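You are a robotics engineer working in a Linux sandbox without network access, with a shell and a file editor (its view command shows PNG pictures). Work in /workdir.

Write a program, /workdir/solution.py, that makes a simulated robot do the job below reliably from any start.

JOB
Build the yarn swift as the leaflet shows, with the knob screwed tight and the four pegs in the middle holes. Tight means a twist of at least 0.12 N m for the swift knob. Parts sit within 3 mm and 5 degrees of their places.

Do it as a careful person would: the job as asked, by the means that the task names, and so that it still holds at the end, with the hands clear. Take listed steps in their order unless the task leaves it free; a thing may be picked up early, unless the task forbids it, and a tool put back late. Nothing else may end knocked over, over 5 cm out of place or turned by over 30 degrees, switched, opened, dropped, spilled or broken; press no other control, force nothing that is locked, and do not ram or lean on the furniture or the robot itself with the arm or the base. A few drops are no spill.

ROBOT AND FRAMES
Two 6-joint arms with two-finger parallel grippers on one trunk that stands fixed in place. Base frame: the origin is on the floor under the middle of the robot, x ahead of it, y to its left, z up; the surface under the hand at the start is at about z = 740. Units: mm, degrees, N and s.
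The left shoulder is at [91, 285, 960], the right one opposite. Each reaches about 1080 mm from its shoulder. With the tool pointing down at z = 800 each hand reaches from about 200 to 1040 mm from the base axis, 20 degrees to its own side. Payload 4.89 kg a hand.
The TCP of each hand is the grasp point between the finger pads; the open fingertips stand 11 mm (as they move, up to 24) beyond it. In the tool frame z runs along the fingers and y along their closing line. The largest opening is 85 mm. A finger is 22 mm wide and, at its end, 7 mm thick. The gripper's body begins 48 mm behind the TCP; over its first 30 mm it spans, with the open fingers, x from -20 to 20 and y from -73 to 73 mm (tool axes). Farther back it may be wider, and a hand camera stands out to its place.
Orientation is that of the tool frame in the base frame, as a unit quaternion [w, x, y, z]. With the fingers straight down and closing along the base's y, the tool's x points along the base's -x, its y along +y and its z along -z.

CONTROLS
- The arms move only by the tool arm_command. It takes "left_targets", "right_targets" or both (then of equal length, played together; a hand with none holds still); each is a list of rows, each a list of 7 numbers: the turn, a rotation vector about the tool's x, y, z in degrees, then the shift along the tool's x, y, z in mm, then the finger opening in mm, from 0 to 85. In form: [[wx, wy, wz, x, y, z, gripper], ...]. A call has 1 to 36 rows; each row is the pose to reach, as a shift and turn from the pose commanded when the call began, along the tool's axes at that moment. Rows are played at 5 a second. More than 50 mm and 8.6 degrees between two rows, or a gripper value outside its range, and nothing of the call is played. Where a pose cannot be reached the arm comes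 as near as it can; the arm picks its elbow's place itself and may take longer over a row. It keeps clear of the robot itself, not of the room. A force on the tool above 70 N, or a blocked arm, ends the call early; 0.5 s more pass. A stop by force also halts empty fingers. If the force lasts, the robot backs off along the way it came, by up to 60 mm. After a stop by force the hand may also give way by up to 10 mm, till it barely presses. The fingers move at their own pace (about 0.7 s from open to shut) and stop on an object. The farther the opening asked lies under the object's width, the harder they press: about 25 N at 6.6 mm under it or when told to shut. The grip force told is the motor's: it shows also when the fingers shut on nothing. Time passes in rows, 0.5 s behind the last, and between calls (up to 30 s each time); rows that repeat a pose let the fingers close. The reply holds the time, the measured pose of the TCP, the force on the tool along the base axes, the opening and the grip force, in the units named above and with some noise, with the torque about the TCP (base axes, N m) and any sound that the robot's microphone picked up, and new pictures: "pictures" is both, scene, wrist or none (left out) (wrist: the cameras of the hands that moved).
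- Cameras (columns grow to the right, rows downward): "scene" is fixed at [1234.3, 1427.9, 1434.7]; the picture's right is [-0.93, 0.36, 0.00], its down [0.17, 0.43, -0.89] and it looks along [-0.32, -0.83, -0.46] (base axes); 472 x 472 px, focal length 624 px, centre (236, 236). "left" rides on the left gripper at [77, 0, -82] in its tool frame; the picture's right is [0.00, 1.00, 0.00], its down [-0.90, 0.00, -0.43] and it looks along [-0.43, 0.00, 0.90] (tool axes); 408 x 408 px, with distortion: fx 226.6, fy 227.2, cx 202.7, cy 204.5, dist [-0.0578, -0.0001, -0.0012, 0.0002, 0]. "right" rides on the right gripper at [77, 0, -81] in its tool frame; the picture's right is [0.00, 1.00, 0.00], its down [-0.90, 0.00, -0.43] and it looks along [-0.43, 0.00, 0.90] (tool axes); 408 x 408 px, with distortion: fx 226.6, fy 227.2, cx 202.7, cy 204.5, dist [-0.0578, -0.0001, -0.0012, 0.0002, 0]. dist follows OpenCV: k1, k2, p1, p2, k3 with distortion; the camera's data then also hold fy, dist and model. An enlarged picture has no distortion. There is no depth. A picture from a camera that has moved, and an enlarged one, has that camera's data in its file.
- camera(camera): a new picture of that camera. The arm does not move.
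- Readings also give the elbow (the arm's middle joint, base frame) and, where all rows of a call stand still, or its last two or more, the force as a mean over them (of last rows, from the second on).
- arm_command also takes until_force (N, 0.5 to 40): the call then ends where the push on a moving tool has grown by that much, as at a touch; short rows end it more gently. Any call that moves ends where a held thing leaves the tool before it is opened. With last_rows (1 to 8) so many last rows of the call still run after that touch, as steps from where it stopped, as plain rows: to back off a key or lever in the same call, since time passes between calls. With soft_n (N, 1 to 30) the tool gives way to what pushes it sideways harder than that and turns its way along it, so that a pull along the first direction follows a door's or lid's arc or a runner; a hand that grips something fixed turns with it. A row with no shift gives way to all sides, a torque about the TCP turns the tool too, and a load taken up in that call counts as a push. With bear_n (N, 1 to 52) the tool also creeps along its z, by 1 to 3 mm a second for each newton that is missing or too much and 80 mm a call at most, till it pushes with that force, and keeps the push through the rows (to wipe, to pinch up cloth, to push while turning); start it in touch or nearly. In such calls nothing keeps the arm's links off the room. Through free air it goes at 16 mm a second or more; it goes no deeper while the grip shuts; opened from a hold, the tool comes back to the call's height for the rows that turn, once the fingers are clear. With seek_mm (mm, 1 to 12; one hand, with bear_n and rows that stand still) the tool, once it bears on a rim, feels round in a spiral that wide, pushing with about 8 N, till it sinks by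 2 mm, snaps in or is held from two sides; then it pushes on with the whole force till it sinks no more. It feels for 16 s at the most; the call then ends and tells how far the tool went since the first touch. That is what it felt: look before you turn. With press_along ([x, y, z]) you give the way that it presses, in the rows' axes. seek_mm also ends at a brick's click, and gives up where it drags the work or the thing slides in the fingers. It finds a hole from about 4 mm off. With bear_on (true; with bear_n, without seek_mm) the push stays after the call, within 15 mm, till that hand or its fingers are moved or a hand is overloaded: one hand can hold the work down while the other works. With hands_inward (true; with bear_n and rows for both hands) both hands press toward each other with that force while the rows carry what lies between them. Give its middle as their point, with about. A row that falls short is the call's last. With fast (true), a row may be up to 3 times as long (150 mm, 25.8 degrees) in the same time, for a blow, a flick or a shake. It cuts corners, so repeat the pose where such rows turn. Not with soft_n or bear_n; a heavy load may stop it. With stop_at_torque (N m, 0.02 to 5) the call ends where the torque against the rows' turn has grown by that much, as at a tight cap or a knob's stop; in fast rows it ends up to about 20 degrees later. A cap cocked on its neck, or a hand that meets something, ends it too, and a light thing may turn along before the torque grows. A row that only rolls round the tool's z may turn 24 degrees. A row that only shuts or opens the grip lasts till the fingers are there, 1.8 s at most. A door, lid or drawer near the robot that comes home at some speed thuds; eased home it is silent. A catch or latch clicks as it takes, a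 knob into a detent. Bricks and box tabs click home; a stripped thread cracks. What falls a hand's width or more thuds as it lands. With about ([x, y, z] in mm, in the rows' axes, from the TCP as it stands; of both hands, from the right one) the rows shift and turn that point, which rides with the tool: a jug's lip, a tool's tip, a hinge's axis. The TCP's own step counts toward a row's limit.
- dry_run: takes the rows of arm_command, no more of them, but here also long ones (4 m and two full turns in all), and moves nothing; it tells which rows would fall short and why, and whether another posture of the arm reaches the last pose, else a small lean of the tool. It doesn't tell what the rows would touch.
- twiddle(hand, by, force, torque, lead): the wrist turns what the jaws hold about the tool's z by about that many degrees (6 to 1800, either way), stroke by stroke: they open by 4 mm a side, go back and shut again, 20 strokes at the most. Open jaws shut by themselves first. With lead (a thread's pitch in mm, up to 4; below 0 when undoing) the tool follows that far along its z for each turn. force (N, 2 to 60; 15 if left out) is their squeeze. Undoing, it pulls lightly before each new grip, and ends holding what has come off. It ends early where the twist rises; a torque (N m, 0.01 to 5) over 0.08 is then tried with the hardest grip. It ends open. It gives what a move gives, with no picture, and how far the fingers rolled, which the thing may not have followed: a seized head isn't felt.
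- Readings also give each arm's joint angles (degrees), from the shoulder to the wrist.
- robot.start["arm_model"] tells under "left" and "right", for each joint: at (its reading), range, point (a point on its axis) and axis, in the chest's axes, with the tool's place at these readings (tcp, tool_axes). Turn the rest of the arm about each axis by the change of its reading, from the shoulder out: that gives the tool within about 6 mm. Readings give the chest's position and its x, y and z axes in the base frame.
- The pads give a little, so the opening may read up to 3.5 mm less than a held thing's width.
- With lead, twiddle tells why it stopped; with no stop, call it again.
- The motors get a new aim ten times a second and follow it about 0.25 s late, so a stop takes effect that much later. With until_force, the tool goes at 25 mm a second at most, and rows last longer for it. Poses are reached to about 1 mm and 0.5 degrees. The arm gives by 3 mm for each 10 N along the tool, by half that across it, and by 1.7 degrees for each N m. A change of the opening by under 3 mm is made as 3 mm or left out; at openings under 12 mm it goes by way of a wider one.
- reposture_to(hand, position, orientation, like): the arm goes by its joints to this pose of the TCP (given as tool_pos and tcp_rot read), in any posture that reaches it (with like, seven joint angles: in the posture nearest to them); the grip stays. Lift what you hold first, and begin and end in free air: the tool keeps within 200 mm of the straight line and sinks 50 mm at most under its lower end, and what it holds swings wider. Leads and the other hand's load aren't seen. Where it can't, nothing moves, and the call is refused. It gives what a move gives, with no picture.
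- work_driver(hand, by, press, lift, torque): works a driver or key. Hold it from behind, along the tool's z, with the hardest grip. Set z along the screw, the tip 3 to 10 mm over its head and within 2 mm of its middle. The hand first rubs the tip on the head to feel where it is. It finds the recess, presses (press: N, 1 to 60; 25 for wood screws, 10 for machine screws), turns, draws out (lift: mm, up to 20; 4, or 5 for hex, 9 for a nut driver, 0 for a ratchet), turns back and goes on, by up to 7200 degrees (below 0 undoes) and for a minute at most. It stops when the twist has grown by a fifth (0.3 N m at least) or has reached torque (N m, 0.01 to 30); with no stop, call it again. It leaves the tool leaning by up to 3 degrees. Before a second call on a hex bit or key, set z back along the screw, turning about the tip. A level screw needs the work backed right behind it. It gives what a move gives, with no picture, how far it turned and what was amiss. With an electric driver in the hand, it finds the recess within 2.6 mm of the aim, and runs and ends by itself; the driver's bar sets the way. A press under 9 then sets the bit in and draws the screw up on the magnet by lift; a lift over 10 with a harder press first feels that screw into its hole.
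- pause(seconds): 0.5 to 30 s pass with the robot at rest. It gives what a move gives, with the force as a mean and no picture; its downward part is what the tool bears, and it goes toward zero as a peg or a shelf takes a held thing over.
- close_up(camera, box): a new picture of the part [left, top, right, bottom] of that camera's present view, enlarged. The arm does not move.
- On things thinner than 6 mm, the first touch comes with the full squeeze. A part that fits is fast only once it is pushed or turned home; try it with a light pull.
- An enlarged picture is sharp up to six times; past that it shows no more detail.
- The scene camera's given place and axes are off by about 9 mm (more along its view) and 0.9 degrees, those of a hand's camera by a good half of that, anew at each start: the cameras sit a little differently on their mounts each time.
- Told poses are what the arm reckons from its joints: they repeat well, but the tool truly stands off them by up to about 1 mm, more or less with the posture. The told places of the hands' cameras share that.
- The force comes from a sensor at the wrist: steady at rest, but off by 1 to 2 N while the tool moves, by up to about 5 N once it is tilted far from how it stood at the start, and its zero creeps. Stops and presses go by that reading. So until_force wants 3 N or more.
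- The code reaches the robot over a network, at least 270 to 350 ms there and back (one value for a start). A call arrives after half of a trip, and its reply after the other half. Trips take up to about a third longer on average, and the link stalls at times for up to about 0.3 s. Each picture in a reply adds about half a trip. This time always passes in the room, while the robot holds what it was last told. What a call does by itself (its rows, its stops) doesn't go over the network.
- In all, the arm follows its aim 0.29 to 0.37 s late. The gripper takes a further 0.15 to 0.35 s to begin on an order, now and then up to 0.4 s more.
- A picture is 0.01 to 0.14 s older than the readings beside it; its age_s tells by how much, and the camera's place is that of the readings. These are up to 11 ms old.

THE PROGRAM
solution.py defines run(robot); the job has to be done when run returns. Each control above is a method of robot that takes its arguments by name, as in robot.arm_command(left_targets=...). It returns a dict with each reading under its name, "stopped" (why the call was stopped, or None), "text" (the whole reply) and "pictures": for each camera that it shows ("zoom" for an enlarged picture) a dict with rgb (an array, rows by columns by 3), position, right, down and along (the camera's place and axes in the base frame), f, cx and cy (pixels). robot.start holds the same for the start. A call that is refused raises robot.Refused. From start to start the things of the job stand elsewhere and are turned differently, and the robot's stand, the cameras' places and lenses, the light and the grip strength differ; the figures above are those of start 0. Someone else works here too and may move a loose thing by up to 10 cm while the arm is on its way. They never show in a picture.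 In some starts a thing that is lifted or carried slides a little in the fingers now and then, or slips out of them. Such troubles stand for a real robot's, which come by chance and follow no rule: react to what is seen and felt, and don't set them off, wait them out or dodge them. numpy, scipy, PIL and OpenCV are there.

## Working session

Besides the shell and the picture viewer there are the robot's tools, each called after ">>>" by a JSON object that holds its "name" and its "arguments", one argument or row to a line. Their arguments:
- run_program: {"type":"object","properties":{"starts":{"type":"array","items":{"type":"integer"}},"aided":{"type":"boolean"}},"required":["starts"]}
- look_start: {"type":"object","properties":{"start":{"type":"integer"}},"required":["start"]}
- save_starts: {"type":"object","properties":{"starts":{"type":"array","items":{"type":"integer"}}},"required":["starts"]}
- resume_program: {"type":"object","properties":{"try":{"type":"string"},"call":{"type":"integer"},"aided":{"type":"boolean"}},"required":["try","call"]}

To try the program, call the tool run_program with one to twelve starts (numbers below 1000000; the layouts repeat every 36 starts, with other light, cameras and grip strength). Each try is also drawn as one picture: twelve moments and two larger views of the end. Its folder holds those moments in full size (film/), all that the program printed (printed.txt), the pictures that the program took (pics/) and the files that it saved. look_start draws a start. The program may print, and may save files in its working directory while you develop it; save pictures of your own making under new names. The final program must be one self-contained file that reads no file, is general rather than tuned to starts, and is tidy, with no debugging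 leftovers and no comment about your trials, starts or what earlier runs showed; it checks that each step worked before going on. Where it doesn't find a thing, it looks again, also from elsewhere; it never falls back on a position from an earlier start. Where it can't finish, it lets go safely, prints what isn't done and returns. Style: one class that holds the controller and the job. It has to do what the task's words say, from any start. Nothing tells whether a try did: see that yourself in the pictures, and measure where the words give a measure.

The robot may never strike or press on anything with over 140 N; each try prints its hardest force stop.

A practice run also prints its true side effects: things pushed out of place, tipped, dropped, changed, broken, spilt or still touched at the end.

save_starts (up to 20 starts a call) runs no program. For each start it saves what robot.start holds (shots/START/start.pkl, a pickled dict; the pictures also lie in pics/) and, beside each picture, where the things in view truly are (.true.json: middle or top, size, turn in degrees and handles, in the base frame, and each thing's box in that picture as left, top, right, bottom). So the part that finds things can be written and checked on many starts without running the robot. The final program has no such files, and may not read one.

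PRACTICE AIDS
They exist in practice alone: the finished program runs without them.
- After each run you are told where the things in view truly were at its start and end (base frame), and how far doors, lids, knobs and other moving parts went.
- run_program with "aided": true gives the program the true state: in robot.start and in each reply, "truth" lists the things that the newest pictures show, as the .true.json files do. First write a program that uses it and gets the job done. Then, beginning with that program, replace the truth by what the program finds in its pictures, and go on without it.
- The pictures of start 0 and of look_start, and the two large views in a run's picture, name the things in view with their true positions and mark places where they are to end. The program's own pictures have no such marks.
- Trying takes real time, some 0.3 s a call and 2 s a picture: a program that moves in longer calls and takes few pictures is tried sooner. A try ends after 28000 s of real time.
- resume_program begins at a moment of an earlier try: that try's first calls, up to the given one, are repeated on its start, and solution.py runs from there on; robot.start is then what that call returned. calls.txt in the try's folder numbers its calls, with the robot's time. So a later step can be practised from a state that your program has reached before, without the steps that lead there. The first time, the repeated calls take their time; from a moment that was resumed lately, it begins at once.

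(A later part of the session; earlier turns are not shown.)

```bash
cd /workdir; sed -n 480,900p src/d_job.py
```

```text
    def holding_arm(self, middle, attitude):
        """The pose of the hand in which the held arm has its middle at this point."""
        return middle - self.axes(attitude) @ self.middle(self.held), np.array(attitude, float)

    def lay_flat(self, arm, kind):
        """Tips an arm that lies on its edge over on to bare table, so that its notch is as this kind has it."""
        hold = self.best_arm_hold(arm, (45, 65, 85), range(-12, 13, 4), (30, 35))
        if not hold:
            self.nudge(arm)
            return
        place = self.free_place(arm)
        self.take_arm(arm, hold)
        self.lift(30, pace=12, rest=0)
        side, _, _, lean = hold[2]
        roll = 42 * side * (1 if kind == 'upper arm' else -1)
        way = self.bearing(place.R[:, 0])
        ends = [self.holding_arm(place.p + 18 * UP, (way + yaw, roll, lean)) for yaw in (0, 180)]
        self.put_down(*min(ends, key=lambda end: self.awkwardness(*end, 18, self.obstacles(), 30)))

    def turn_over(self):
        """Turns the held arm upside down: the right hand takes it, and the two hands change sides."""
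        middle = self.shoulder * [1, 0, 0] + [500, 0, self.table + 250]
        load, lean, roll = self.held, self.carrying(UP, 0)[1][2], 35

        def left(roll, back=0):
            p, attitude = self.holding_arm(middle, (90, roll, lean))
            return p - back * self.axes(attitude)[:, 2], attitude

        def right(back=0):
            return middle - [0, 48, 0] - (14 + back) * self.axes((90, roll, -20))[:, 2], (90, roll, -20)

        way = [left(-55), left(-55, 110), left(35, 110), left(35, 30), left(35)]
        self.travel(*way[0])
        try:
            there = [self.move_right(*right(back), 50) for back in (120, 30, 0)][-1]
            if not (there and self.move_right(*right(), 0) and 13 < self.reading['right_finger_gap'] < 22):
                raise RuntimeError('the right hand does not get hold of the arm')
            self.held, roll = None, -55
            self.set_fingers(60)
            self.move(*way[1])
            self.move_right(*right(), 0)
            for pose in way[2:]:
                self.move(*pose)
            self.held = load
            self.set_fingers(0)
        finally:
            self.move_right(*right(), 50)
            self.move_right(*right(120), 50)
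            self.park_right_hand()

    # ------------------------------------------------------------------ steps 2 to 6: the spindle

    def check_load(self, pic):
        """Measures how the load lies in the fingers now, for it may have slid."""
        load = self.in_hand()
        _, width, height = self.SIZE[load.kind]
        if load.kind in self.ARMS:
            seen = self.fit([(pic, load.kind)], load, (5, 0.5, 3, 0, 3, 0.3), 10, held=True)
            sure = seen.pieces >= 2
        else:
            views = [(self.enlarge(pic, load.p + height * UP, width / 2 + 10), load.kind)]
            seen = self.fit(views, load, (1, 0.5, 1, 0, 0, 0), 8, held=True)
            if seen.match < 0.7:
                tilted = self.fit(views, seen, (4, 0.5, 4, 1, 8, 0), 8, held=True)
                seen = tilted if tilted.match > max(seen.match + 0.1, 0.78) else seen
            sure = seen.match > 0.5
        if sure:
            self.note_in_hand(seen)

    def fit_built_arms(self, pic):
        return [self.fit([(pic, 'arm')], self.built[kind], (5, 5, 0.8, 0, 0, 3), 12)
                for kind in self.ARMS if kind in self.built]

    def check_spindle(self, pic):
        """Measures the spindle's place from close by. False if the swift is not where it was."""
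        if 'lower arm' in self.built:
            arm = max(self.fit_built_arms(pic), key=lambda arm: arm.pieces)
            if arm.pieces < 3:
                return False
            self.note_arm(arm)
        else:
            base = self.fit([(pic, 'base')], self.base, (5, 5, 0, 0, 0, 0), 12)
            if base.match < 0.5:
                return False
            self.note_swift(base.p)
        close = self.enlarge(pic, self.base.p + 76 * UP, 15)
        tip = self.fit([(close, 'spindle')], self.base, (1, 1, 0, 0, 0, 0), 2)
        if tip.match > 0.7:
            self.note_swift(tip.p)
        return True

    def line_up(self, yaws):
        """Brings the load to just over the spindle's tip; yaws() gives the ways the hand may face."""
        aside = [0, 30, 0] if self.held.kind in self.ARMS else [-25, 0, 0]
        hover = 45 if self.held.kind in self.ARMS else 28
        for _ in range(3):
            tip = self.base.p + self.SPINDLE * UP
            offers = [(cost, *self.carrying(tip - 15 * UP, yaw)) for cost, yaw in yaws()]
            choice = self.best_pose(offers, self.gap(), self.obstacles(self.base), hover + 15)
            if not choice:
                raise RuntimeError('the hand cannot get over the spindle')
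            p, attitude = choice
            self.travel(p + (hover + 15) * UP + self.axes(attitude) @ aside, attitude)
            pic = self.look()
            self.check_load(pic)
            if self.check_spindle(pic):
                yaw = attitude[0]
                if self.held.kind == 'upper arm':
                    across = self.bearing(self.in_hand().R.T @ self.built['lower arm'].R[:, 0])
                    yaw = self.attitude()[0] + across % 180 - 90
                p, attitude = self.carrying(self.base.p + (self.SPINDLE + 3) * UP, yaw)
                self.move(p + 12 * UP, attitude, pace=20, rest=0)
                self.settle(p, attitude)
                return
            self.find_swift()
        raise RuntimeError('the spindle cannot be made out')

    def slide_on(self):
        """Lowers the load down the spindle, feeling for the way where it catches, and lets go."""
        kind = self.held.kind
        seat = self.table + self.SEAT[kind]
        down = [float(x) for x in -self.pose()[1][2]]
        for force, feel in ((4, 0), (8, 0), (8, 3), (8, 2)):
            if feel:
                self.command(np.zeros((8, 6)), bear_n=6, seek_mm=feel, press_along=down)
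            if self.in_hand().p[2] > seat + 2:
                self.lift(seat - 3 - self.in_hand().p[2], pace=2.5, until_force=force)
            if self.in_hand().p[2] < seat + (4 if kind != 'bush' else 10):
                break
        if self.in_hand().p[2] > seat + (12 if kind != 'upper arm' else 7):
            raise RuntimeError(f'the {kind} does not go down the spindle')
        self.note_swift(self.release().p)

    def height_on_spindle(self, kind):
        """From over the spindle: how far the bush, collar or knob stands over its seat; inf if it is not there."""
        _, width, height = self.SIZE[kind]
        self.set_fingers(60)
        pic = self.look()
        if not self.check_spindle(pic):
            raise RuntimeError('the spindle cannot be made out')
        seat = self.thing(kind, self.base.p + self.SEAT[kind] * UP)
        close = self.enlarge(pic, seat.p + height * UP, width / 2 + 12)
        seen = self.fit([(close, kind)], seat, (0.2, 0.2, 8, 0, 0, 0), 8)
        return seen.p[2] - seat.p[2] if seen.match > 0.5 and seen.p[2] > seat.p[2] - 6 else np.inf

    def along_arms(self):
        """The ways the hand can face so that its camera sees holes on both sides."""
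        if 'upper arm' not in self.built:
            return [(0, yaw) for yaw in range(0, 360, 15)]
        return [(0, self.bearing(self.built['upper arm'].R[:, 0]) + yaw) for yaw in range(0, 360, 90)]

    def go_over_spindle(self, height):
        offers = [(0, self.base.p + height * UP, (yaw, 0, 0)) for _, yaw in self.along_arms()]
        choice = self.best_pose(offers, 60, self.obstacles(), 0)
        if not choice:
            raise RuntimeError('the hand cannot get over the spindle')
        self.travel(*choice)

    def fit_disc(self, kind, again):
        """Steps 2 and 5: the bush or the collar goes on the spindle."""
        off = np.inf
        if again and not self.held:
            self.find_swift()
        if kind == 'bush':
            self.make_room()
        if again and not self.held:
            self.go_over_spindle(140)
            off = self.height_on_spindle(kind)
        if off > 3.5:
            if not self.held:
                self.fetch_disc(kind)
            self.line_up(self.along_arms)
            self.slide_on()
            self.loose[kind] = self.thing(kind, self.base.p)
            if self.height_on_spindle(kind) > 3.5:
                raise RuntimeError(f'the {kind} is not on its seat')
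        self.note_built(kind)

    def note_built(self, kind, R=np.eye(3)):
        self.loose.pop(kind, None)
        self.built[kind] = self.thing(kind, self.base.p + self.SEAT[kind] * UP, R)

    def cross_costs(self, centre, yaws, mate=None):
        """For each yaw of the hand: how awkward it is to lay the first arm so, and its mate across it."""
        points = self.beside_the_cross()
        pickup = mate and self.best_arm_hold(mate, [34], [0], (30, 35), points)
        laying, costs = {}, []
        for yaw in {(yaw + turn) % 360 for yaw in yaws for turn in (0, 90, 270)}:
            arm = self.thing('lower arm', centre + self.SEAT['lower arm'] * UP, self.turned(yaw))
            laying[yaw] = self.awkwardness(*self.arm_hold(arm, -1, 34, 0, 33), 46, points, 80)
        for yaw in yaws:
            arm = self.thing('lower arm', centre + self.SEAT['lower arm'] * UP, self.turned(yaw))
            local = (points - arm.p) @ arm.R
            room = min(self.box_distance(local, ((-190, 190), (-16, 16), (-30, 130))),
                       self.box_distance(local, ((-16, 16), (-190, 190), (-30, 130))))
            cost = max(30 - room, 0) + 3 * max(12 - room, 0) + min(laying[(yaw + turn) % 360] for turn in (90, 270))
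            if mate:
                cost += 2 * max(25 - self.arm_distance(arm, mate), 0)
            if pickup:
                cost += 2 * max(22 - self.clearance(*pickup[:2], 46, self.cloud(arm)), 0)
            costs.append(laying[yaw] + cost)
        return costs

    def arm_ways(self):
        """The ways the hand may face with an arm. The first arm leaves room for the cross and its mate."""
        if 'lower arm' in self.built:
            return [(0, self.bearing(self.built['lower arm'].R[:, 1]) + yaw) for yaw in (0, 180)]
        yaws = range(0, 360, 5)
        return list(zip(self.cross_costs(self.base.p, yaws, self.loose.get('upper arm')), yaws))

    def arm_is_on(self, kind):
        """Looks, from two sides if need be, whether the arm lies on its seat, and notes it if so."""
        for pic in itertools.islice(self.overviews(self.base), 2):
            arms = [arm for arm in self.arms_on_seat(pic) if self.apart(arm, self.base) < 10]
            if kind == 'lower arm' and arms:
                self.note_swift(arms[0].p)
                self.note_built(kind, self.turned(self.bearing(arms[0].R[:, 0])))
                return True
            if len(arms) == 2 and self.apart(*arms) < 4 and abs(arms[0].R[:, 0] @ arms[1].R[:, 0]) < 0.06:
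                self.note_built(kind, self.turned(90) @ self.built['lower arm'].R)
                self.note_arm(arms[0])
                return True
        return False

    def fit_arm(self, kind, again):
        """Steps 3 and 4: the arm with its notch up, then the other one crosswise into it."""
        if self.held and self.held.kind != kind:
            self.put_back()
        if again and not self.held:
            self.find_swift()
            if self.arm_is_on(kind):
                return
        if kind == 'lower arm':
            self.make_room()
        if not self.held:
            self.fetch_arm(kind)
        self.line_up(self.arm_ways)
        self.slide_on()
        if not self.arm_is_on(kind):
            self.loose[kind] = self.thing(kind, self.base.p)
            raise RuntimeError(f'the {kind} is not on its seat')

    def start_knob(self):
        """Turns the knob on to its thread, tries it with a light pull, and only then lets go."""
        pan = self.pan(self.base.p)
        self.line_up(lambda: [way for way in self.along_arms() if 58 < (way[1] - pan) % 360 < 160])
        self.lift(-14, pace=1, until_force=4)
        turns = [[*-8 * k * self.held.R[:, 2], 0, 0, 0] for k in range(1, 27)]
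        self.command(turns, bear_n=4, about=[float(x) for x in self.held.p])
        if not self.lift(6, pace=0.7, until_force=3):
            raise RuntimeError('the knob has not caught its thread')
        self.loose['knob'] = self.release()

    def screw_knob(self, again):
        """Step 6: the knob is started on the thread and turned till it is tight."""
        off = np.inf
        if again and not self.held:
            self.find_swift()
            self.go_over_spindle(155)
            off = self.height_on_spindle('knob')
        if off > 9:
            if not self.held:
                self.fetch_disc('knob')
            self.start_knob()
            self.go_over_spindle(155)
            off = self.height_on_spindle('knob')
            if off > 9:
                raise RuntimeError('the knob is not on its thread')
        knob = self.thing('knob', self.base.p + (self.SEAT['knob'] + max(off, 0)) * UP)
        self.set_fingers(48)
        self.take(knob, knob.p + (7.5 + self.fingertip(32)) * UP, self.attitude() * [1, 0, 0])
        self.held, stopped = None, None
        for _ in range(5):
            self.reading = self.robot.twiddle(hand='left', by=1800, lead=self.PITCH, torque=self.TIGHT)
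            self.opening, stopped = self.gap(), self.reading['stopped']
            if stopped:
                break
        self.lift(45, pace=20)
        self.find_swift()
        self.go_over_spindle(155)
        if 'torque asked' not in (stopped or '') or self.height_on_spindle('knob') > 4.5:
            raise RuntimeError('the knob is not screwed tight')
        self.note_built('knob')

    # ------------------------------------------------------------------ step 7: the pegs

    def peg_lean(self, hole):
        """The least lean, camera underneath, with which the hand can stand a peg in this hole."""
        ball, points = hole + self.SHOULDER * UP, self.obstacles()
        for lean in (0, -8, -16, -24, -30, -36):
            offers = [(0, ball - 6 * self.axes((yaw, 0, lean))[:, 2], (yaw, 0, lean)) for yaw in range(0, 360, 15)]
            choice = self.best_pose(offers, 33, points, 75)
            if choice and self.clearance(*choice, 33, points) > 8:
                return lean
        raise RuntimeError('a peg hole is out of reach')

    def fetch_peg(self, lean):
        """Takes a peg by its ball and draws it out of the board."""
        for pic in self.over_pegs():
            pegs = sorted(self.take_stock(pic), key=lambda peg: self.apart(peg, self.base))
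            if pegs:
                break
        else:
            self.pegs, self.loose['peg'] = [], self.thing('peg', self.base.p)
            raise RuntimeError('no peg is left in the board')
        for peg in pegs:
            offers = [(0, peg.p - 6 * self.axes((yaw, 0, lean))[:, 2], (yaw, 0, lean)) for yaw in range(0, 360, 10)]
            choice = self.best_pose(offers, 38, self.obstacles(peg), 60)
            if choice:
                break
        else:
            raise RuntimeError('the hand cannot get at a peg')
        p, attitude = choice
        self.set_fingers(38)
        self.travel(p + 45 * UP, attitude)
        close = self.enlarge(self.look(), peg.p - 35 * UP, 50)
        near = self.fit([(close, 'seated peg')], peg, (5, 5, 0.3, 1, 1, 0), 10)
        if near.match < 0.6:    # it may stand on its tip, beside its hole
            near = self.fit([(close, 'seated peg')], peg, (8, 8, 12, 2, 2, 0), 15)
        if near.match < 0.6:
            raise self.setback('the peg is no longer where it was')
        self.take(near, p + near.p - peg.p, attitude)
        self.pegs = [other for other in self.pegs if other is not peg]
        if self.lift(24, pace=4, until_force=10):
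            raise RuntimeError('the peg does not come out of its board')

    def measure_fallen(self, thing, first):
        """A fallen part, seen in a first close-up, measured from another side too; None if the two disagree."""
        middle, across = self.middle(thing), self.bearing(thing.R[:, 2]) + 90
        asides = [middle + 90 * self.heading(across + turn) for turn in (0, 180)]
        for aside in sorted(asides, key=lambda aside: -np.linalg.norm(aside - first['position'])):
            pic = self.look_down(aside, max(290, middle[2] - self.table + 240))
            second = self.past_pegs(self.enlarge(pic, middle, 95 if thing.kind == 'peg' else 45))
            if thing.kind == 'peg':
                both = self.range_peg([first, second], thing)
            else:
                views = [(pic, 'fallen ' + thing.kind) for pic in (first, second)]
                both = self.fit(views, thing, (15, 15, 15, 8, 8, 0), 15)
            if both.match > 0.62 and both.worth > (200 * self.showing(both) if thing.kind == 'peg' else 60):
                self.loose[thing.kind] = self.pointing(thing.kind, both.p, -both.R[:, 2])
                return self.loose[thing.kind]
        return None

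    def find_fallen_peg(self):
        """A peg that is neither in the board nor in the swift, or None."""
        for pic in self.overviews(self.loose.pop('peg'), 330):
            self.take_stock(pic)
            for peg in self.spot_fallen_pegs(pic)[:3]:
                close = self.past_pegs(self.enlarge(pic, self.middle(peg), 85))
                peg = self.fit_fallen_peg(close, peg, thorough=True)
                if peg.match > 0.7:
                    peg = self.measure_fallen(peg, close)
                    if peg:
                        return peg
                    break
            if len(self.pegs) + len(self.seated) >= 4:
                break
        return None

    def side_hold(self, thing, station, side, angle, turn=0):
        """The pose of the hand on a fallen part, at a station of its axis and at an angle to that.

        The part sits as deep between the pads as the surface under it allows.
        """
        width, point = self.SIZE[thing.kind][1], thing.p + station * thing.R[:, 2]
        yaw = self.bearing(-thing.R[:, 2]) + 90 + 90 * side + turn
        attitude = np.array([yaw, 0, side * (self.tilt(thing) - angle)])
        lowest = (thing.p + self.corners(self.box(thing.kind)) @ thing.R.T)[:, 2].min()
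        lean = np.radians(attitude[2])
        inset = min(width / 2 - 1, point[2] - lowest - 1, 10) / (abs(np.sin(lean)) + np.cos(lean))
        on_pad = [(inset - 11) * np.sign(round(lean, 1)), 0, self.fingertip(width) - inset]
        return point - self.axes(attitude) @ on_pad, attitude

    def best_side_hold(self, thing, manners, points):
        """The best of manners (cost, station, side, angle); a part on end can be taken from all sides."""
        gap, offers = self.SIZE[thing.kind][1] + 14, []
        turns = [0] if 8 < self.tilt(thing) < 172 else range(0, 360, 20)
        for (cost, *manner), turn in itertools.product(manners, turns):
            p, attitude = self.side_hold(thing, *manner, turn)
            if -46 < attitude[2] < 56 and all(self.clearance(p + k * UP, attitude, gap, points) > 3 for k in (12, 27)):
                offers.append((cost, p, attitude, manner[0]))
        return self.best_hold(offers, gap - 14, gap, points)

    def take_from_side(self, thing, hold):
        p, attitude, station = hold
        self.set_fingers(self.SIZE[thing.kind][1] + 14)
        self.travel(p + 45 * UP, attitude)
        pic = self.past_pegs(self.look())
        near = self.fit([(pic, 'fallen ' + thing.kind)], thing, (2, 2, 2, 1, 1, 0), 8)
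        if near.match < 0.45:
            raise self.setback(f'the {thing.kind} is no longer where it was')
        self.take(near, p + near.p - thing.p + station * (near.R - thing.R)[:, 2], attitude)
        self.draw_out()

    def open_mat(self, thing):
        """Middles of bare patches of the mat that are well in reach, the nearest to a thing first."""
        found = []
        for turn in (130, 230):
            ground = self.ground(self.look_down(self.base.p + 180 * self.heading(self.pan(self.base.p) + turn)))
            spots = ground.grid[::8, ::8].reshape(-1, 3)
            far = np.linalg.norm((spots - self.shoulder)[:, :2], axis=1)
            room = self.depth_in(ground, ground.bare)(spots)
            found += list(spots[(room > (70 if thing.kind == 'peg' else 50)) & (far > 480) & (far < 900)])
        return sorted(found, key=lambda spot: np.linalg.norm(spot - thing.p))[:100]

    def set_aside(self, spots, handy=lambda place: True):
        """Sets the load down at a handy one of these spots: a peg lying, other parts as upright as the hand can."""
        kind, upright = self.held.kind, self.carrying(UP, 0)[1][2]
        leans = [(upright + tilt + 180) % 360 - 180 for tilt in (0, 90, -90, 180) if tilt % 180 or kind != 'peg']
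        lean = min(leans, key=lambda lean: max(-45 - lean, lean - 55, 0))
        body = self.held.p + self.corners(self.box(kind)) @ self.held.R.T
        for spot, yaw in itertools.product(spots, range(0, 360, 30)):
            attitude = np.array([yaw, 0, np.clip(lean, -42, 52)])
            R = self.axes(attitude)
            p = spot - np.r_[(R @ body.mean(0))[:2], (body @ R[2]).min()]
            if self.awkwardness(p, attitude, self.gap() + 14, self.obstacles(), 45) < 5:
                if handy(self.thing(kind, p + R @ self.held.p, R @ self.held.R)):
                    self.put_down(p, attitude)
                    return
        raise RuntimeError(f'there is no room to set the {kind} down')
```

```bash
cd /workdir; sed -n 900,1220p src/d_job.py
```

```text
    def pushes(self, thing, body, on_table):
        """Offers for pushing this piece of a thing toward more room: (cost, start, attitude, end)."""
        others, own = self.obstacles(thing), self.cloud(thing)
        centre = np.r_[body.mean(0)[:2], body[:, 2].min()]
        beside = others[(others[:, 2] > centre[2] + 3) & (others[:, 2] < centre[2] + 130), :2]
        for push in map(self.heading, range(0, 360, 20)):
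            start, end = centre - (((centre - body) @ push).max() + 14) * push, centre + 25 * push
            rooms = [np.linalg.norm(beside - (centre + k * push)[:2], axis=1).min(initial=70) for k in (0, 20, 50)]
            if rooms[1] < rooms[0] - 2 or on_table(centre + 50 * push) <= min(on_table(centre), 60):
                continue
            for attitude in itertools.product(range(0, 360, 30), [0], (0, 20, 40, -20)):
                R = self.axes(attitude)
                tips = (3 + 11 * abs(R[2, 0])) * UP - self.fingertip(0) * R[:, 2]
                way = [start + 25 * UP, start + 12 * UP, *np.linspace(start, end, 4)]
                if self.clearance(start + tips, attitude, 0, own) > 0:
                    if all(self.clearance(q + tips, attitude, 0, others) > 2 for q in way):
                        cost = 200 + abs(attitude[2]) / 5 + rooms[0] - 2 * rooms[2] - 15 * abs(R[:, 1] @ push)
                        yield cost, start + tips, attitude, end + tips

    def turn_cross(self, thing):
        """Pushes the swift's arms round till a thing lies midway between them. False if that is no help."""
        hub = self.built.get('lower arm')
        if not hub or self.apart(thing, hub) > 250:
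            return False
        if thing.kind in self.DISCS and self.middle(thing)[2] > hub.p[2] + 18:    # it would ride along
            return False
        period = 90 if 'upper arm' in self.built else 180
        turn = self.bearing(hub.R.T @ (self.middle(thing) - hub.p)) % period - period / 2
        offers, around = [], self.beside_the_cross()

        def swung(p, attitude, angle):
            return hub.p + self.turned(angle) @ (p - hub.p), np.add(attitude, (angle, 0, 0))

        for spoke, far, yaw in itertools.product(range(0, 360, period), (170, 120, 85), range(0, 360, 30)):
            p = hub.p + hub.R @ self.turned(spoke) @ [far, -np.copysign(32, turn), 6 + self.fingertip(0)]
            cost = sum(self.awkwardness(*swung(p, (yaw, 0, 0), k * turn), 0, around, 45) for k in (0.5, 1))
            offers.append((cost - far / 20, p, (yaw, 0, 0)))
        choice = abs(turn) > 12 and self.best_pose(offers, 0, self.obstacles(), 45)
        if not choice:
            return False
        self.reach_in(*choice)
        for angle in np.linspace(0, turn + np.copysign(3, turn), int(abs(turn) / 12) + 2)[1:]:
            if self.move(*swung(*choice, angle), pace=3, until_force=6):
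                break
        self.lift(45, pace=6, until_force=10)
        self.note_swift(hub.p, angle)
        self.find_swift()
        return True

    def drag(self, disc, on_table):
        """Pinches a bush, collar or knob, however it lies, and draws it toward more room. False if it cannot."""
        others, gap, offers = self.obstacles(disc), self.SIZE[disc.kind][1] + 14, []
        p = self.middle(disc) + (self.fingertip(gap) - min(self.SIZE[disc.kind][2] / 2, 7) + 2) * UP
        for yaw, way in itertools.product(range(0, 360, 10), range(0, 360, 30)):
            end = p + 45 * self.heading(way)
            rooms = [self.clearance(q, (yaw, 0, 0), gap, others) for q in np.linspace(p, end, 4)[1:]]
            if min(rooms) > 3 and on_table(end) > 50:
                offers.append((-np.linalg.norm((others - end)[:, :2], axis=1).min(), p, (yaw, 0, 0), end))
        choice = self.best_hold(offers, gap - 14, gap, others)
        if not choice:
            return False
        self.reach_in(p, choice[1], gap)
        self.set_fingers(0)
        self.move(self.pose()[0] + choice[2] - p + 2 * UP, pace=4, until_force=8)
        self.lift(self.table - disc.p[2] - 15, pace=3, until_force=4)
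        self.set_fingers(gap)
        self.lift(45, pace=6, until_force=10)
        return True

    def slide(self, disc, on_table):
        """Draws a flat bush or collar toward more room with the shut fingertips on its top. False if it cannot."""
        if disc.kind == 'knob' or self.tilt(disc) > 1:
            return False
        _, width, height = self.SIZE[disc.kind]
        others, offers = self.obstacles(disc), []
        beside = others[others[:, 2] > disc.p[2] + 3, :2]
        for yaw, lean in itertools.product(range(0, 360, 10), (20, 35, 50)):
            p = disc.p + height * UP - self.axes((yaw, 0, lean)) @ (-11, 0, self.fingertip(0))
            way = np.outer((0, 15, 30, 50), self.heading(yaw))
            rooms = [np.linalg.norm(beside - q[:2], axis=1).min(initial=70) for q in disc.p + way]
            if min(rooms) > min(rooms[0] - 1, width / 2 + 2) and on_table(disc.p + way[-1]) > 50:
                cost = sum(self.awkwardness(q, (yaw, 0, lean), 0, others, 45) for q in p + way[1:])
                offers.append((cost + 70 - rooms[-1], p, (yaw, 0, lean), way[-1]))
        choice = self.best_pose(offers, 0, others, 45)
        if not choice:
            return False
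        p, attitude, way = choice
        self.reach_in(p, attitude)
        self.move(self.pose()[0] + way, pace=3, bear_n=4, press_along=[float(x) for x in -self.pose()[1][2]])
        self.lift(45, pace=6, until_force=10)
        return True

    def reach_in(self, p, attitude, gap=0):
        """Brings the fingertips down to a pose, or till they touch."""
        self.set_fingers(gap)
        self.travel(p + 45 * UP, attitude)
        if self.move(p, attitude, pace=5, until_force=4):
            self.lift(2)

    def nudge(self, thing):
        """Makes room round a part that the fingers cannot get at: turns the swift, or shifts the part."""
        if self.turn_cross(thing):
            return
        ground = self.ground(self.look_down(thing.p))
        on_table = self.depth_in(ground, ground.bare | ground.covered)
        x, y, z = self.box(thing.kind)
        pieces = [(x, y, z)]
        if thing.kind == 'peg':
            pieces = [(x, y, (top - 16, top)) for top in (8, -50, -105)]
        elif 'arm' in thing.kind:
            pieces = [((end - 20, end + 20), y, z) for end in (-170, 170)]
        elif self.drag(thing, on_table) or self.slide(thing, on_table):
            return
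        offers = [offer for piece in pieces
                  for offer in self.pushes(thing, thing.p + self.corners(piece) @ thing.R.T, on_table)]
        choice = self.best_pose(offers, 0, self.obstacles(thing), 45)
        if not choice:
            raise RuntimeError(f'the hand cannot get at the {thing.kind}')
        p, attitude, end = choice
        self.reach_in(p, attitude)
        self.move(self.pose()[0] + end - p, pace=3, until_force=6)
        self.lift(45, pace=6, until_force=10)

    def right_disc(self, disc):
        """Turns a fallen bush, collar or knob upright, or by a quarter turn at least if it lies on its head."""
        station = self.SIZE[disc.kind][2] / 2 + 6 * (disc.kind == 'knob' and self.tilt(disc) < 135)
        manners = [(100 * ((angle + 40 + 5 * side) // 90) + abs(angle - self.tilt(disc)) / 5 + 3 * (side < 0),
                    station, side, angle) for side in (1, -1) for angle in range(0, 181, 10)]
        flipped = self.pointing(disc.kind, 2 * self.middle(disc) - disc.p, disc.R[:, 2])
        for limit, lying in itertools.product((100, np.inf), [disc] if disc.kind == 'knob' else [disc, flipped]):
            hold = self.best_side_hold(lying, [way for way in manners if way[0] < limit], self.obstacles(disc))
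            if hold:
                spots = self.open_mat(disc)
                self.take_from_side(lying, hold)
                self.set_aside(spots, lambda place: self.tilt(place) < 20 or self.best_side_hold(
                    place, [(0, station, 1, self.tilt(place) - 50)], self.obstacles()))
                return
        self.nudge(disc)

    def fetch_fallen_peg(self, lean):
        """Takes a fallen peg by its ball so that the hand can stand it up; lays it handier first if need be."""
        by_ball = [(angle / 5, 0, 1, angle) for angle in (0, 10, 20, 30, 40, 45, 50) if angle >= -lean]
        for _ in range(3):
            peg = self.find_fallen_peg()
            if not peg:
                return
            points = self.obstacles(peg)
            hold = self.best_side_hold(peg, by_ball, points)
            if hold:
                self.take_from_side(peg, hold)
                return
            manners = [(abs(station + 50) / 10 + abs(angle - 90) / 5, station, side, angle) for station, side, angle
                       in itertools.product((0, -30, -50, -70, -90), (1, -1), (90, 70, 110, 50, 130))]
            hold = self.best_side_hold(peg, manners, points)
            if hold:
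                spots = self.open_mat(peg)
                self.take_from_side(peg, hold)
                self.set_aside(spots, lambda place: self.best_side_hold(place, by_ball, points))
            else:
                self.nudge(peg)

    def check_peg(self, pic):
        """Measures how the peg hangs in the fingers, for it may have slid or swung. False if it is not made out."""
        brown = self.dark_wood(pic)

        def trial(peg, slide=0, roll=0, pitch=0):
            turn = Rotation.from_euler('xy', [roll, pitch], degrees=True).as_matrix()
            guess = self.thing('peg', peg.p - slide * UP, peg.R @ turn)
            return self.fit([(pic, 'peg')], guess, (0.5, 0.3, 2, 2, 2, 0), 0, held=True)

        def merit(peg):
            """A fit counts for less where the picture shows more peg beyond its tip."""
            tip = peg.p - self.TIP * peg.R[:, 2]
            ray = tip - pic['position']
            onward = np.cross(ray, np.cross(ray, peg.R[:, 2]))
            beyond = self.project(pic, tip + np.outer((7, 9, 11), onward / np.linalg.norm(onward)))
            return peg.worth * (1 - 0.5 * self.sample(brown, beyond[None]).mean())

        peg = trial(self.in_hand())
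        for change, span in (('roll', 24), ('slide', 14), ('pitch', 30)) * 2:
            if peg.match < 0.8:
                peg = max((trial(peg, **{change: by}) for by in range(-span, span + 1, 2)), key=merit)
        sure = peg.match > 0.55 and peg.worth > 30
        if sure:
            self.note_in_hand(peg)
        return sure

    def aim_peg(self, hole):
        """Measures the peg's tip and the hole in one close-up from just over it. Returns the hand's yaw."""
        for _ in range(4):
            ball = self.hole(*hole) + self.SHOULDER * UP
            offers = [(0, *self.carrying(ball, yaw)) for yaw in range(0, 360, 10)]
            choice = self.best_pose(offers, 33, self.obstacles(), 45)
            if not choice:
                self.put_back()
                raise RuntimeError('the hand cannot get over the peg hole')
            p, attitude = choice
            self.travel(p + 42 * UP + 4 * self.heading(attitude[0]), attitude)
            pic = self.look()
            if not self.check_peg(pic) or self.tilt(self.in_hand()) > 3:
                continue
            arm = max(self.fit_built_arms(pic), key=lambda arm: arm.pieces + 2 * (arm.kind == hole[0]))
            if arm.pieces >= 2:
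                self.note_arm(arm)
                close = self.enlarge(pic, self.hole(*hole) + 12 * UP, 52)
                peg = self.fit([(pic, 'peg'), (close, 'peg')], self.in_hand(), (0, 0, 2, 2, 3, 0), 5, held=True)
                arm = self.fit([(close, 'arm')], self.built[hole[0]], (1, 1, 0.3, 0, 0, 0.7), 5)
                if peg.match > 0.5 and arm.pieces:
                    self.note_in_hand(peg)
                    self.note_arm(arm)
                    return attitude[0]
            self.find_swift()
        raise RuntimeError('the peg and its hole cannot be made out')

    def lower_peg(self, point, yaw):
        """Lowers the peg's tip at a point of the arm's top till it touches. Returns how far it has gone in."""
        over = point + (self.TIP + 9) * UP
        if self.in_hand().p[2] < over[2]:
            self.lift(over[2] - self.in_hand().p[2], pace=4)
        self.settle(*self.carrying(over, yaw))
        if not self.lift(-44, pace=2, until_force=4):
            raise RuntimeError('the peg has missed the arm')
        return point[2] + self.TIP - self.in_hand().p[2] - self.YIELD

    def insert_peg(self, hole, yaw):
        """Puts the peg's tip into the hole. In doubt, the arm's top beside it tells how far down the tip is."""
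        mouth, depth = self.hole(*hole), self.TIP - self.SHOULDER
        sight = self.held.p - self.TIP * self.held.R[:, 2] - self.EYE
        if abs(self.lower_peg(mouth, yaw) - depth) < 3.5:
            return
        short = self.lower_peg(mouth - 16 * hole[1] * self.built[hole[0]].R[:, 0], yaw)
        self.held.p += short * sight / (sight @ self.held.R[:, 2])
        for ahead, aside in ((0, 0), (3, 0), (-3, 0), (0, 3), (0, -3), (6, 0), (-6, 0)):
            if abs(self.lower_peg(mouth + self.turned(yaw) @ [ahead, aside, 0], yaw) - depth) < 5:
                return
        raise RuntimeError('the peg does not go into its hole')

    def peg_stands(self, pic, hole):
        """Looks whether a peg stands fully in the hole, and notes it if so."""
        goal = self.thing('peg', self.hole(*hole) + self.SHOULDER * UP)
        close = self.enlarge(pic, goal.p - 40 * UP, 60)
        peg = self.fit([(close, 'seated peg')], goal, (3, 3, 3, 2, 2, 0), 8)
        foot = peg.p - self.SHOULDER * peg.R[:, 2]
        if peg.match > 0.6 and np.linalg.norm(foot - self.hole(*hole)) < 6 and peg.R[2, 2] > 0.995:
            self.seated[hole] = goal
        return hole in self.seated

    def fit_peg(self, count, again):
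        """Step 7, till so many pegs stand in middle holes."""
        if again and not self.held:
            self.find_swift()
            for pic in itertools.islice(self.overviews(self.base), 2):
                for hole in self.empty_holes():
                    self.peg_stands(pic, hole)
        if len(self.seated) >= count:
            self.loose.pop('peg', None)
            return
        hole = max(self.empty_holes(), key=lambda hole: np.linalg.norm(self.hole(*hole) - self.shoulder))
        if not self.held and 'peg' in self.loose:
            self.fetch_fallen_peg(self.peg_lean(self.hole(*hole)))
        if not self.held:
            self.fetch_peg(self.peg_lean(self.hole(*hole)))
        self.insert_peg(hole, self.aim_peg(hole))
        self.release(50)
        if not self.peg_stands(self.look(), hole):
            self.loose['peg'] = self.thing('peg', np.r_[self.hole(*hole)[:2], self.table])
            raise RuntimeError('the peg does not stand in its hole')

    def empty_holes(self):
        return [hole for hole in itertools.product(self.ARMS, (1, -1)) if hole not in self.seated]

    # ------------------------------------------------------------------ the job

    def attempt(self, name, step):
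        """Runs a step, and again after trouble. True once it has worked."""
        self.bumps, self.setbacks = [], []
        for count in range(self.TRIES):
            try:
                if count:
                    self.draw_back()
                if count % 3 == 2:
                    self.put_back()
                step(count > 0)
                print(f'done: {name}')
                return True
            except (RuntimeError, ValueError, LookupError, self.robot.Refused) as trouble:
                print(f'{name}: {trouble}')
        return False

    def draw_back(self):
        """Rises clear of whatever the hand was at."""
        if not self.held and self.gap() < 10:
            self.set_fingers(30)
        height = self.table + (130 if not self.held or self.held.kind != 'peg' else 215) - self.pose()[0][2]
        if height > 0:
            self.lift(height, pace=4, until_force=10)

    def build(self):
        steps = [('finding the parts', lambda again: self.get_bearings()),
                 ('bush on the spindle', partial(self.fit_disc, 'bush')),
                 ('lower arm on the spindle', partial(self.fit_arm, 'lower arm')),
                 ('upper arm crosswise', partial(self.fit_arm, 'upper arm')),
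                 ('collar on the spindle', partial(self.fit_disc, 'collar')),
                 ('knob screwed tight', self.screw_knob)]
        steps += [(f'peg {count} in a middle hole', partial(self.fit_peg, count)) for count in range(1, 5)]
        while steps and self.attempt(*steps[0]):
            steps.pop(0)
        self.attempt('hands clear', self.withdraw)
        print('not done: ' + '; '.join(name for name, _ in steps) if steps else 'The swift is built.')

    def withdraw(self, again):
        """Puts back what the hand still holds, or failing that sets it down, and takes the hand away."""
        self.draw_back()
        if self.held and again:
            self.lift(self.table - self.pose()[0][2], pace=4, until_force=4)
            self.release()
        self.put_back()
        self.look_down(self.sweep()[0])
```

```bash
cd /workdir; cat src/z_dev.py; cat mk.sh; cat off.py; cat lg.sh; cat ctx.sh; cat ed.py; cat runs/063_start197/printed.txt | grep -v '^ ' | cut -c1-200 | head -60
```

```text
import pickle, traceback, sys, copy, os, json, time
CFG=__CFG__
STATE=('opening','mount','table','base','held','taken_at','loose','pegs','built','seated','leaflet')
class Dev(SwiftBuilder):
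    def __init__(self, robot):
        me=self; me.ncall=0
        class Spy:
            Refused=robot.Refused; start=robot.start
            def __getattr__(s,n):
                f=getattr(robot,n)
                def g(**k):
                    r=f(**k); me.ncall+=1
                    if n=='arm_command' and 'right_targets' in k: me.reading=r; me.say('right',r['right_tool_pos'],r['right_joint angles'],r['right_finger_gap'],r['right_force'],r['stopped'] or '')
                    if n in('twiddle','pause'):
                        me.reading=r; me.say(n,r['left_tool_pos'],r['left_finger_gap'],r['stopped'],[l[:200] for l in r['text'].split('\n') if l and not l.startswith(('left','right','time','chest','stopped'))])
                    return r
                return g
        if CFG.get('resume'):
            robot.start.setdefault('arm_model',{'left':{'point':[[0,0,0]]}})
        super().__init__(Spy()); self.pics=[]; self.fits=[]; self.snaps=[]; self.out=open('dev.txt','w')
        self.rng=np.random.default_rng(int(robot.start['pictures']['left']['rgb'].sum())+CFG.get('seed',0) if not CFG.get('resume') else CFG.get('seed',0))
        self.faults=dict(CFG.get('faults',{})); self.skip=0
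        if CFG.get('resume'):
            self.shoulder=CFG['shoulder']; self.__dict__.update(CFG['state']); self.skip=CFG['step']
    def say(self,*a):
        print('%6.1f'%self.reading['time'],*a,file=self.out); self.out.flush()
    def prepared(self,pic):
        p=super().prepared(pic); p['id']=len(self.pics); f=sys._getframe(2); names=[]
        while f and len(names)<3: names.append(f.f_code.co_name); f=f.f_back
        p['who']='<'.join(names); p['t']=self.reading['time']; self.pics.append({k:v for k,v in p.items() if k!='smooth'}); return p
    def fit(self,views,thing,spread,slack,**kw):
        r=super().fit(views,thing,spread,slack,**kw); f=sys._getframe(1); who=f.f_code.co_name
        if who in('<listcomp>','<genexpr>'): who=f.f_back.f_code.co_name
        self.fits.append(dict(who=who,views=[(p['id'],k) for p,k in views],thing=self.thing(thing.kind,thing.p,thing.R),spread=spread,slack=slack,kw=kw,res=self.thing(r.kind,r.p,r.R),match=r.match,mount=self.mount.copy(),table=self.table))
        if not who.startswith(('spot_','trial','range_peg','fit_fallen_')): self.say('fit#%d'%(len(self.fits)-1),who,[(p['id'],k) for p,k in views][:2],'m%.2f n%d'%(r.match,r.pieces),r.p.round(1),'d',(thing.R.T@(r.p-thing.p)).round(1),Rotation.from_matrix(thing.R.T@r.R).as_rotvec(degrees=True).round(1))
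        return r
    def check_peg(self,pic):
        a=self.in_hand(); n=len(self.fits); ok=super().check_peg(pic); b=self.in_hand()
        self.say('check_peg',pic['id'],ok,len(self.fits)-n,'m%.2f'%max(f['match'] for f in self.fits[n:]),(b.p-a.p).round(1),Rotation.from_matrix(a.R.T@b.R).as_rotvec(degrees=True).round(1)); return ok
    def site_cost(self,c):
        r=super().site_cost(c)
        if c is self.base.p: self.say('site_cost',round(r,1),c.round())
        return r
    def take(self,thing,p,a,**k):
        super().take(thing,p,a,**k); self.fuse=None
        if self.faults.get(thing.kind,0)>0 and self.rng.random()<CFG.get('p',1):
            self.faults[thing.kind]-=1; self.fuse=int(self.rng.integers(*CFG.get('rows',(2,34))))
    def command(self,rows,**o):
        if self.held and getattr(self,'fuse',None) is not None and not o:
            if self.fuse<len(rows):
                t=[[*map(float,r),0.] for r in rows[:self.fuse+1]]; w=self.gap()+5
                t+=[t[-1][:6]+[w]]*4
                self.reading=self.robot.arm_command(left_targets=t); self.say('FAULT drop',self.held.kind,self.in_hand().p.round()); self.fuse=None
                rows=np.zeros((3,6))
            else: self.fuse-=len(rows)
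        try: return super().command(rows,**o)
        finally:
            r=self.reading; f=sys._getframe(1); names=[]
            while f and len(names)<4:
                if f.f_code.co_name not in('move','lift','<lambda>','st','attempt'): names.append(f.f_code.co_name)
                f=f.f_back
            extra=[l[:110] for l in r['text'].split('\n') if l and not l.startswith(('left_','right_','time','chest','left joints allow','right joints allow')) and 'as was asked' not in l]
            self.say('cmd','<'.join(names[:3]),r['left_tool_pos'],self.attitude().round(0),'g',r['left_finger_gap'],'F',r['left_force'],{k:v for k,v in o.items() if k not in('press_along','about')} or '','TOUCH' if r['stopped'] else '',('load %s'%self.in_hand().p.round(1)) if self.held else '',extra or '')
    def fetch_disc(self,kind):
        plant=CFG.get('plant',{}).pop(kind,None)
        if plant is not None:
            plant=plant[int(self.rng.integers(len(plant)))]
            super().fetch_disc(kind)
            P=np.array([p.p for p in self.pegs]); home=self.taken_at[0]; m=P.mean(0)
            a,b=max(itertools.combinations(P,2),key=lambda ab:np.linalg.norm(ab[0]-ab[1]))
            yaw=self.bearing(a-b)-np.degrees(np.arctan2(45,138)); R=self.turned(yaw)
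            if (R.T@(home-m))[1]>0: yaw+=180; R=self.turned(yaw)
            at=lambda x,y: np.r_[(m+R@[x,y-37.5,0])[:2],self.table+20]
            x,y=plant; self.say('PLANT',kind,plant,at(x,y).round()); print('plant',kind,plant,file=sys.stdout)
            x0=-48 if kind=='bush' else min(x,10)
            p0,a0=self.taken_at; was=p0+self.axes(a0)@self.held.p
            offers=[(0,p0+(at(x0,-50)-was)*[1,1,0],(w,0,a0[2])) for w in range(0,360,10)]
            self.put_down(*self.best_pose(offers,self.gap()+14,self.obstacles(),45))
            d,_=self.find_disc(kind); way=(at(x,y)-d.p)*[1,1,0]; att=(self.bearing(-way),0,50)
            p=d.p+self.SIZE[kind][2]*UP-self.axes(att)@(-11,0,self.fingertip(0)); att=self.posture(p,att)
            if att is None: print('cannot plant',file=sys.stdout)
            else:
                self.reach_in(p,att)
                self.move(self.pose()[0]+way,pace=3,bear_n=4,press_along=[float(v) for v in -self.pose()[1][2]])
                self.lift(45,pace=6,until_force=10)
        super().fetch_disc(kind)
    def attempt(self,name,step):
        self.nstep=getattr(self,'nstep',-1)+1
        if self.nstep<self.skip or (self.nstep>CFG.get('last',99) and name!='hands clear'): return True
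        self.say('=====',name); first=[CFG.get('resume') and self.nstep==self.skip and CFG['again']]
        def st(again):
            again=again or first[0]
            self.snaps.append(dict(step=self.nstep,again=again,t=self.reading['time'],call=self.ncall,state=copy.deepcopy({k:getattr(self,k) for k in STATE})))
            try: step(again)
            except Exception as e: self.say('!!!!!',repr(e)); raise
        return super().attempt(name,st)
def run(robot):
    if CFG.get('resume'): CFG.update(pickle.loads(bytes.fromhex(CFG['resume'])))
    b=Dev(robot); import builtins; real=builtins.print
    globals()['print']=lambda *a,**k: None if (not k and str(a[0]).startswith('done')) else real(*a,**k)
    try: b.build()
    except Exception: real(traceback.format_exc()[-400:])
    finally:
        for p in b.pics:
            p['rgb']=cv2.imencode('.png',np.ascontiguousarray(p['rgb']))[1]
        pickle.dump(dict(pics=b.pics,fits=b.fits,mount=b.mount,table=b.table,snaps=b.snaps,shoulder=b.shoulder),open('dev.pkl','wb'))
#!/bin/bash
# mk.sh [final | 'python dict']
cd /workdir; cat src/a_head.py src/b_sight.py src/c_move.py src/d_job.py src/e_run.py > final.py
if [ "$1" = final ]; then cp final.py solution.py; else python3 - "${1:-dict()}" <<'P'
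import sys,pickle
cfg=eval(sys.argv[1])
if 'resume' in cfg:
    run,t=cfg['resume']; d=pickle.load(open(f'runs/{run}/dev.pkl','rb')); s=min(d['snaps'],key=lambda s:abs(s['t']-t))
    print('snap',s['step'],s['again'],s['t'],[l for l in open(f'runs/{run}/calls.txt') if abs(float(l.split()[1])-s['t'])<0.06],s['call'])
    cfg['resume']=pickle.dumps(dict(step=s['step'],again=s['again'],state=s['state'],shoulder=d['shoulder'])).hex()
open('solution.py','w').write(open('final.py').read()+open('src/z_dev.py').read().replace('__CFG__',repr(cfg)))
P
fi
python3 -m py_compile solution.py && wc -l final.py
"""offline harness: a builder without robot"""
import pickle,json,sys
exec(open('final.py').read())
from mont import mont
def mk(s=0):
    st=pickle.load(open(f'shots/{s}/start.pkl','rb'))
    return SwiftBuilder(Record(start=st))
def things(s):
    out={}
    for c in('scene','left','right'):
        for t in json.load(open(f'shots/{s}/pics/000_{c}.true.json'))['things']:
            out[(t['name'],tuple(t['centre']))]=t
    return list(out.values())
def dev(run):
    d=pickle.load(open(f'runs/{run}/dev.pkl','rb')); b=mk(); b.mount=d['mount']; b.table=d['table']
    for p in d['pics']:
        p['rgb']=cv2.imdecode(p['rgb'],1); p['smooth']=cv2.GaussianBlur(p['rgb'].astype(np.float32),(0,0),0.8)
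    return b,d
def draw(b,pic,kind,t,im=None,held=False,k=1,col=(255,0,255)):
    im=cv2.resize(pic['rgb'],None,fx=k,fy=k,interpolation=cv2.INTER_CUBIC) if im is None else im
    for _,uv,_ in b.outline(pic,kind,t.p,t.R,held=held):
        for u,v in ((uv+.5)*k-.5).round().astype(int):
            if 0<=v<im.shape[0] and 0<=u<im.shape[1]: im[v,u]=col
    return im
def fitpic(b,d,i):
    f=d['fits'][i]; b.mount=f['mount']; out=[]
    for pid,kind in f['views']:
        p=d['pics'][pid]; im=draw(b,p,kind,f['thing'],held=f['kw'].get('held',False),col=(0,255,255))
        im=draw(b,p,kind,f['res'],im,held=f['kw'].get('held',False))
        cv2.putText(im,f"#{i} p{pid} {kind} {f['match']:.2f}",(3,14),0,0.5,(255,255,0),1); out.append(im)
    return out
#!/bin/bash
# lg.sh run from to
awk -v a=${2:-0} -v b=${3:-99999} '$1>=a && $1<=b' runs/$1/dev.txt | sed -e 's/  */ /g' -e "s/{'until_force': \([0-9]*\)}/uf\1/" -e 's/, /,/g' | cut -c1-${W:-200}
#!/bin/bash
# ctx.sh run pattern before after [nth]
grep -h -m${5:-1} -B$3 -A$4 "$2" runs/$1/dev.txt | sed -e 's/  */ /g' -e "s/{'until_force': \([0-9]*\)}/uf\1/" -e 's/, /,/g' -e 's/<st\b//' -e 's/<attempt//g' | cut -c1-${W:-180}
def sub(f,a,b):
    p='/workdir/src/'+f; s=open(p).read(); assert s.count(a)==1,(s.count(a),a); open(p,'w').write(s.replace(a,b))
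def func(f,name,new):
    import re
    p='/workdir/src/'+f; s=open(p).read()
    m=re.search(r'(    @staticmethod\n)?    def '+name+r'\(.*?(?=\n\n    (?:def |@|# ---)|\n*\Z)',s,re.S); assert m,name
    new=new.strip('\n')
    if new: s=s[:m.start()]+new+s[m.end():]
    else: s=s[:m.start()]+s[m.end():].lstrip('\n')
    open(p,'w').write(s)
peg 3 in a middle hole: the peg does not stand in its hole
peg 4 in a middle hole: the peg has left the fingers
peg 4 in a middle hole: no peg is left in the board
peg 4 in a middle hole: no peg is left in the board
peg 4 in a middle hole: the hand does not get where it should
peg 4 in a middle hole: the hand does not get where it should
peg 4 in a middle hole: the hand does not get where it should
peg 4 in a middle hole: the hand does not get where it should
peg 4 in a middle hole: the hand does not get where it should
not done: peg 4 in a middle hole
```

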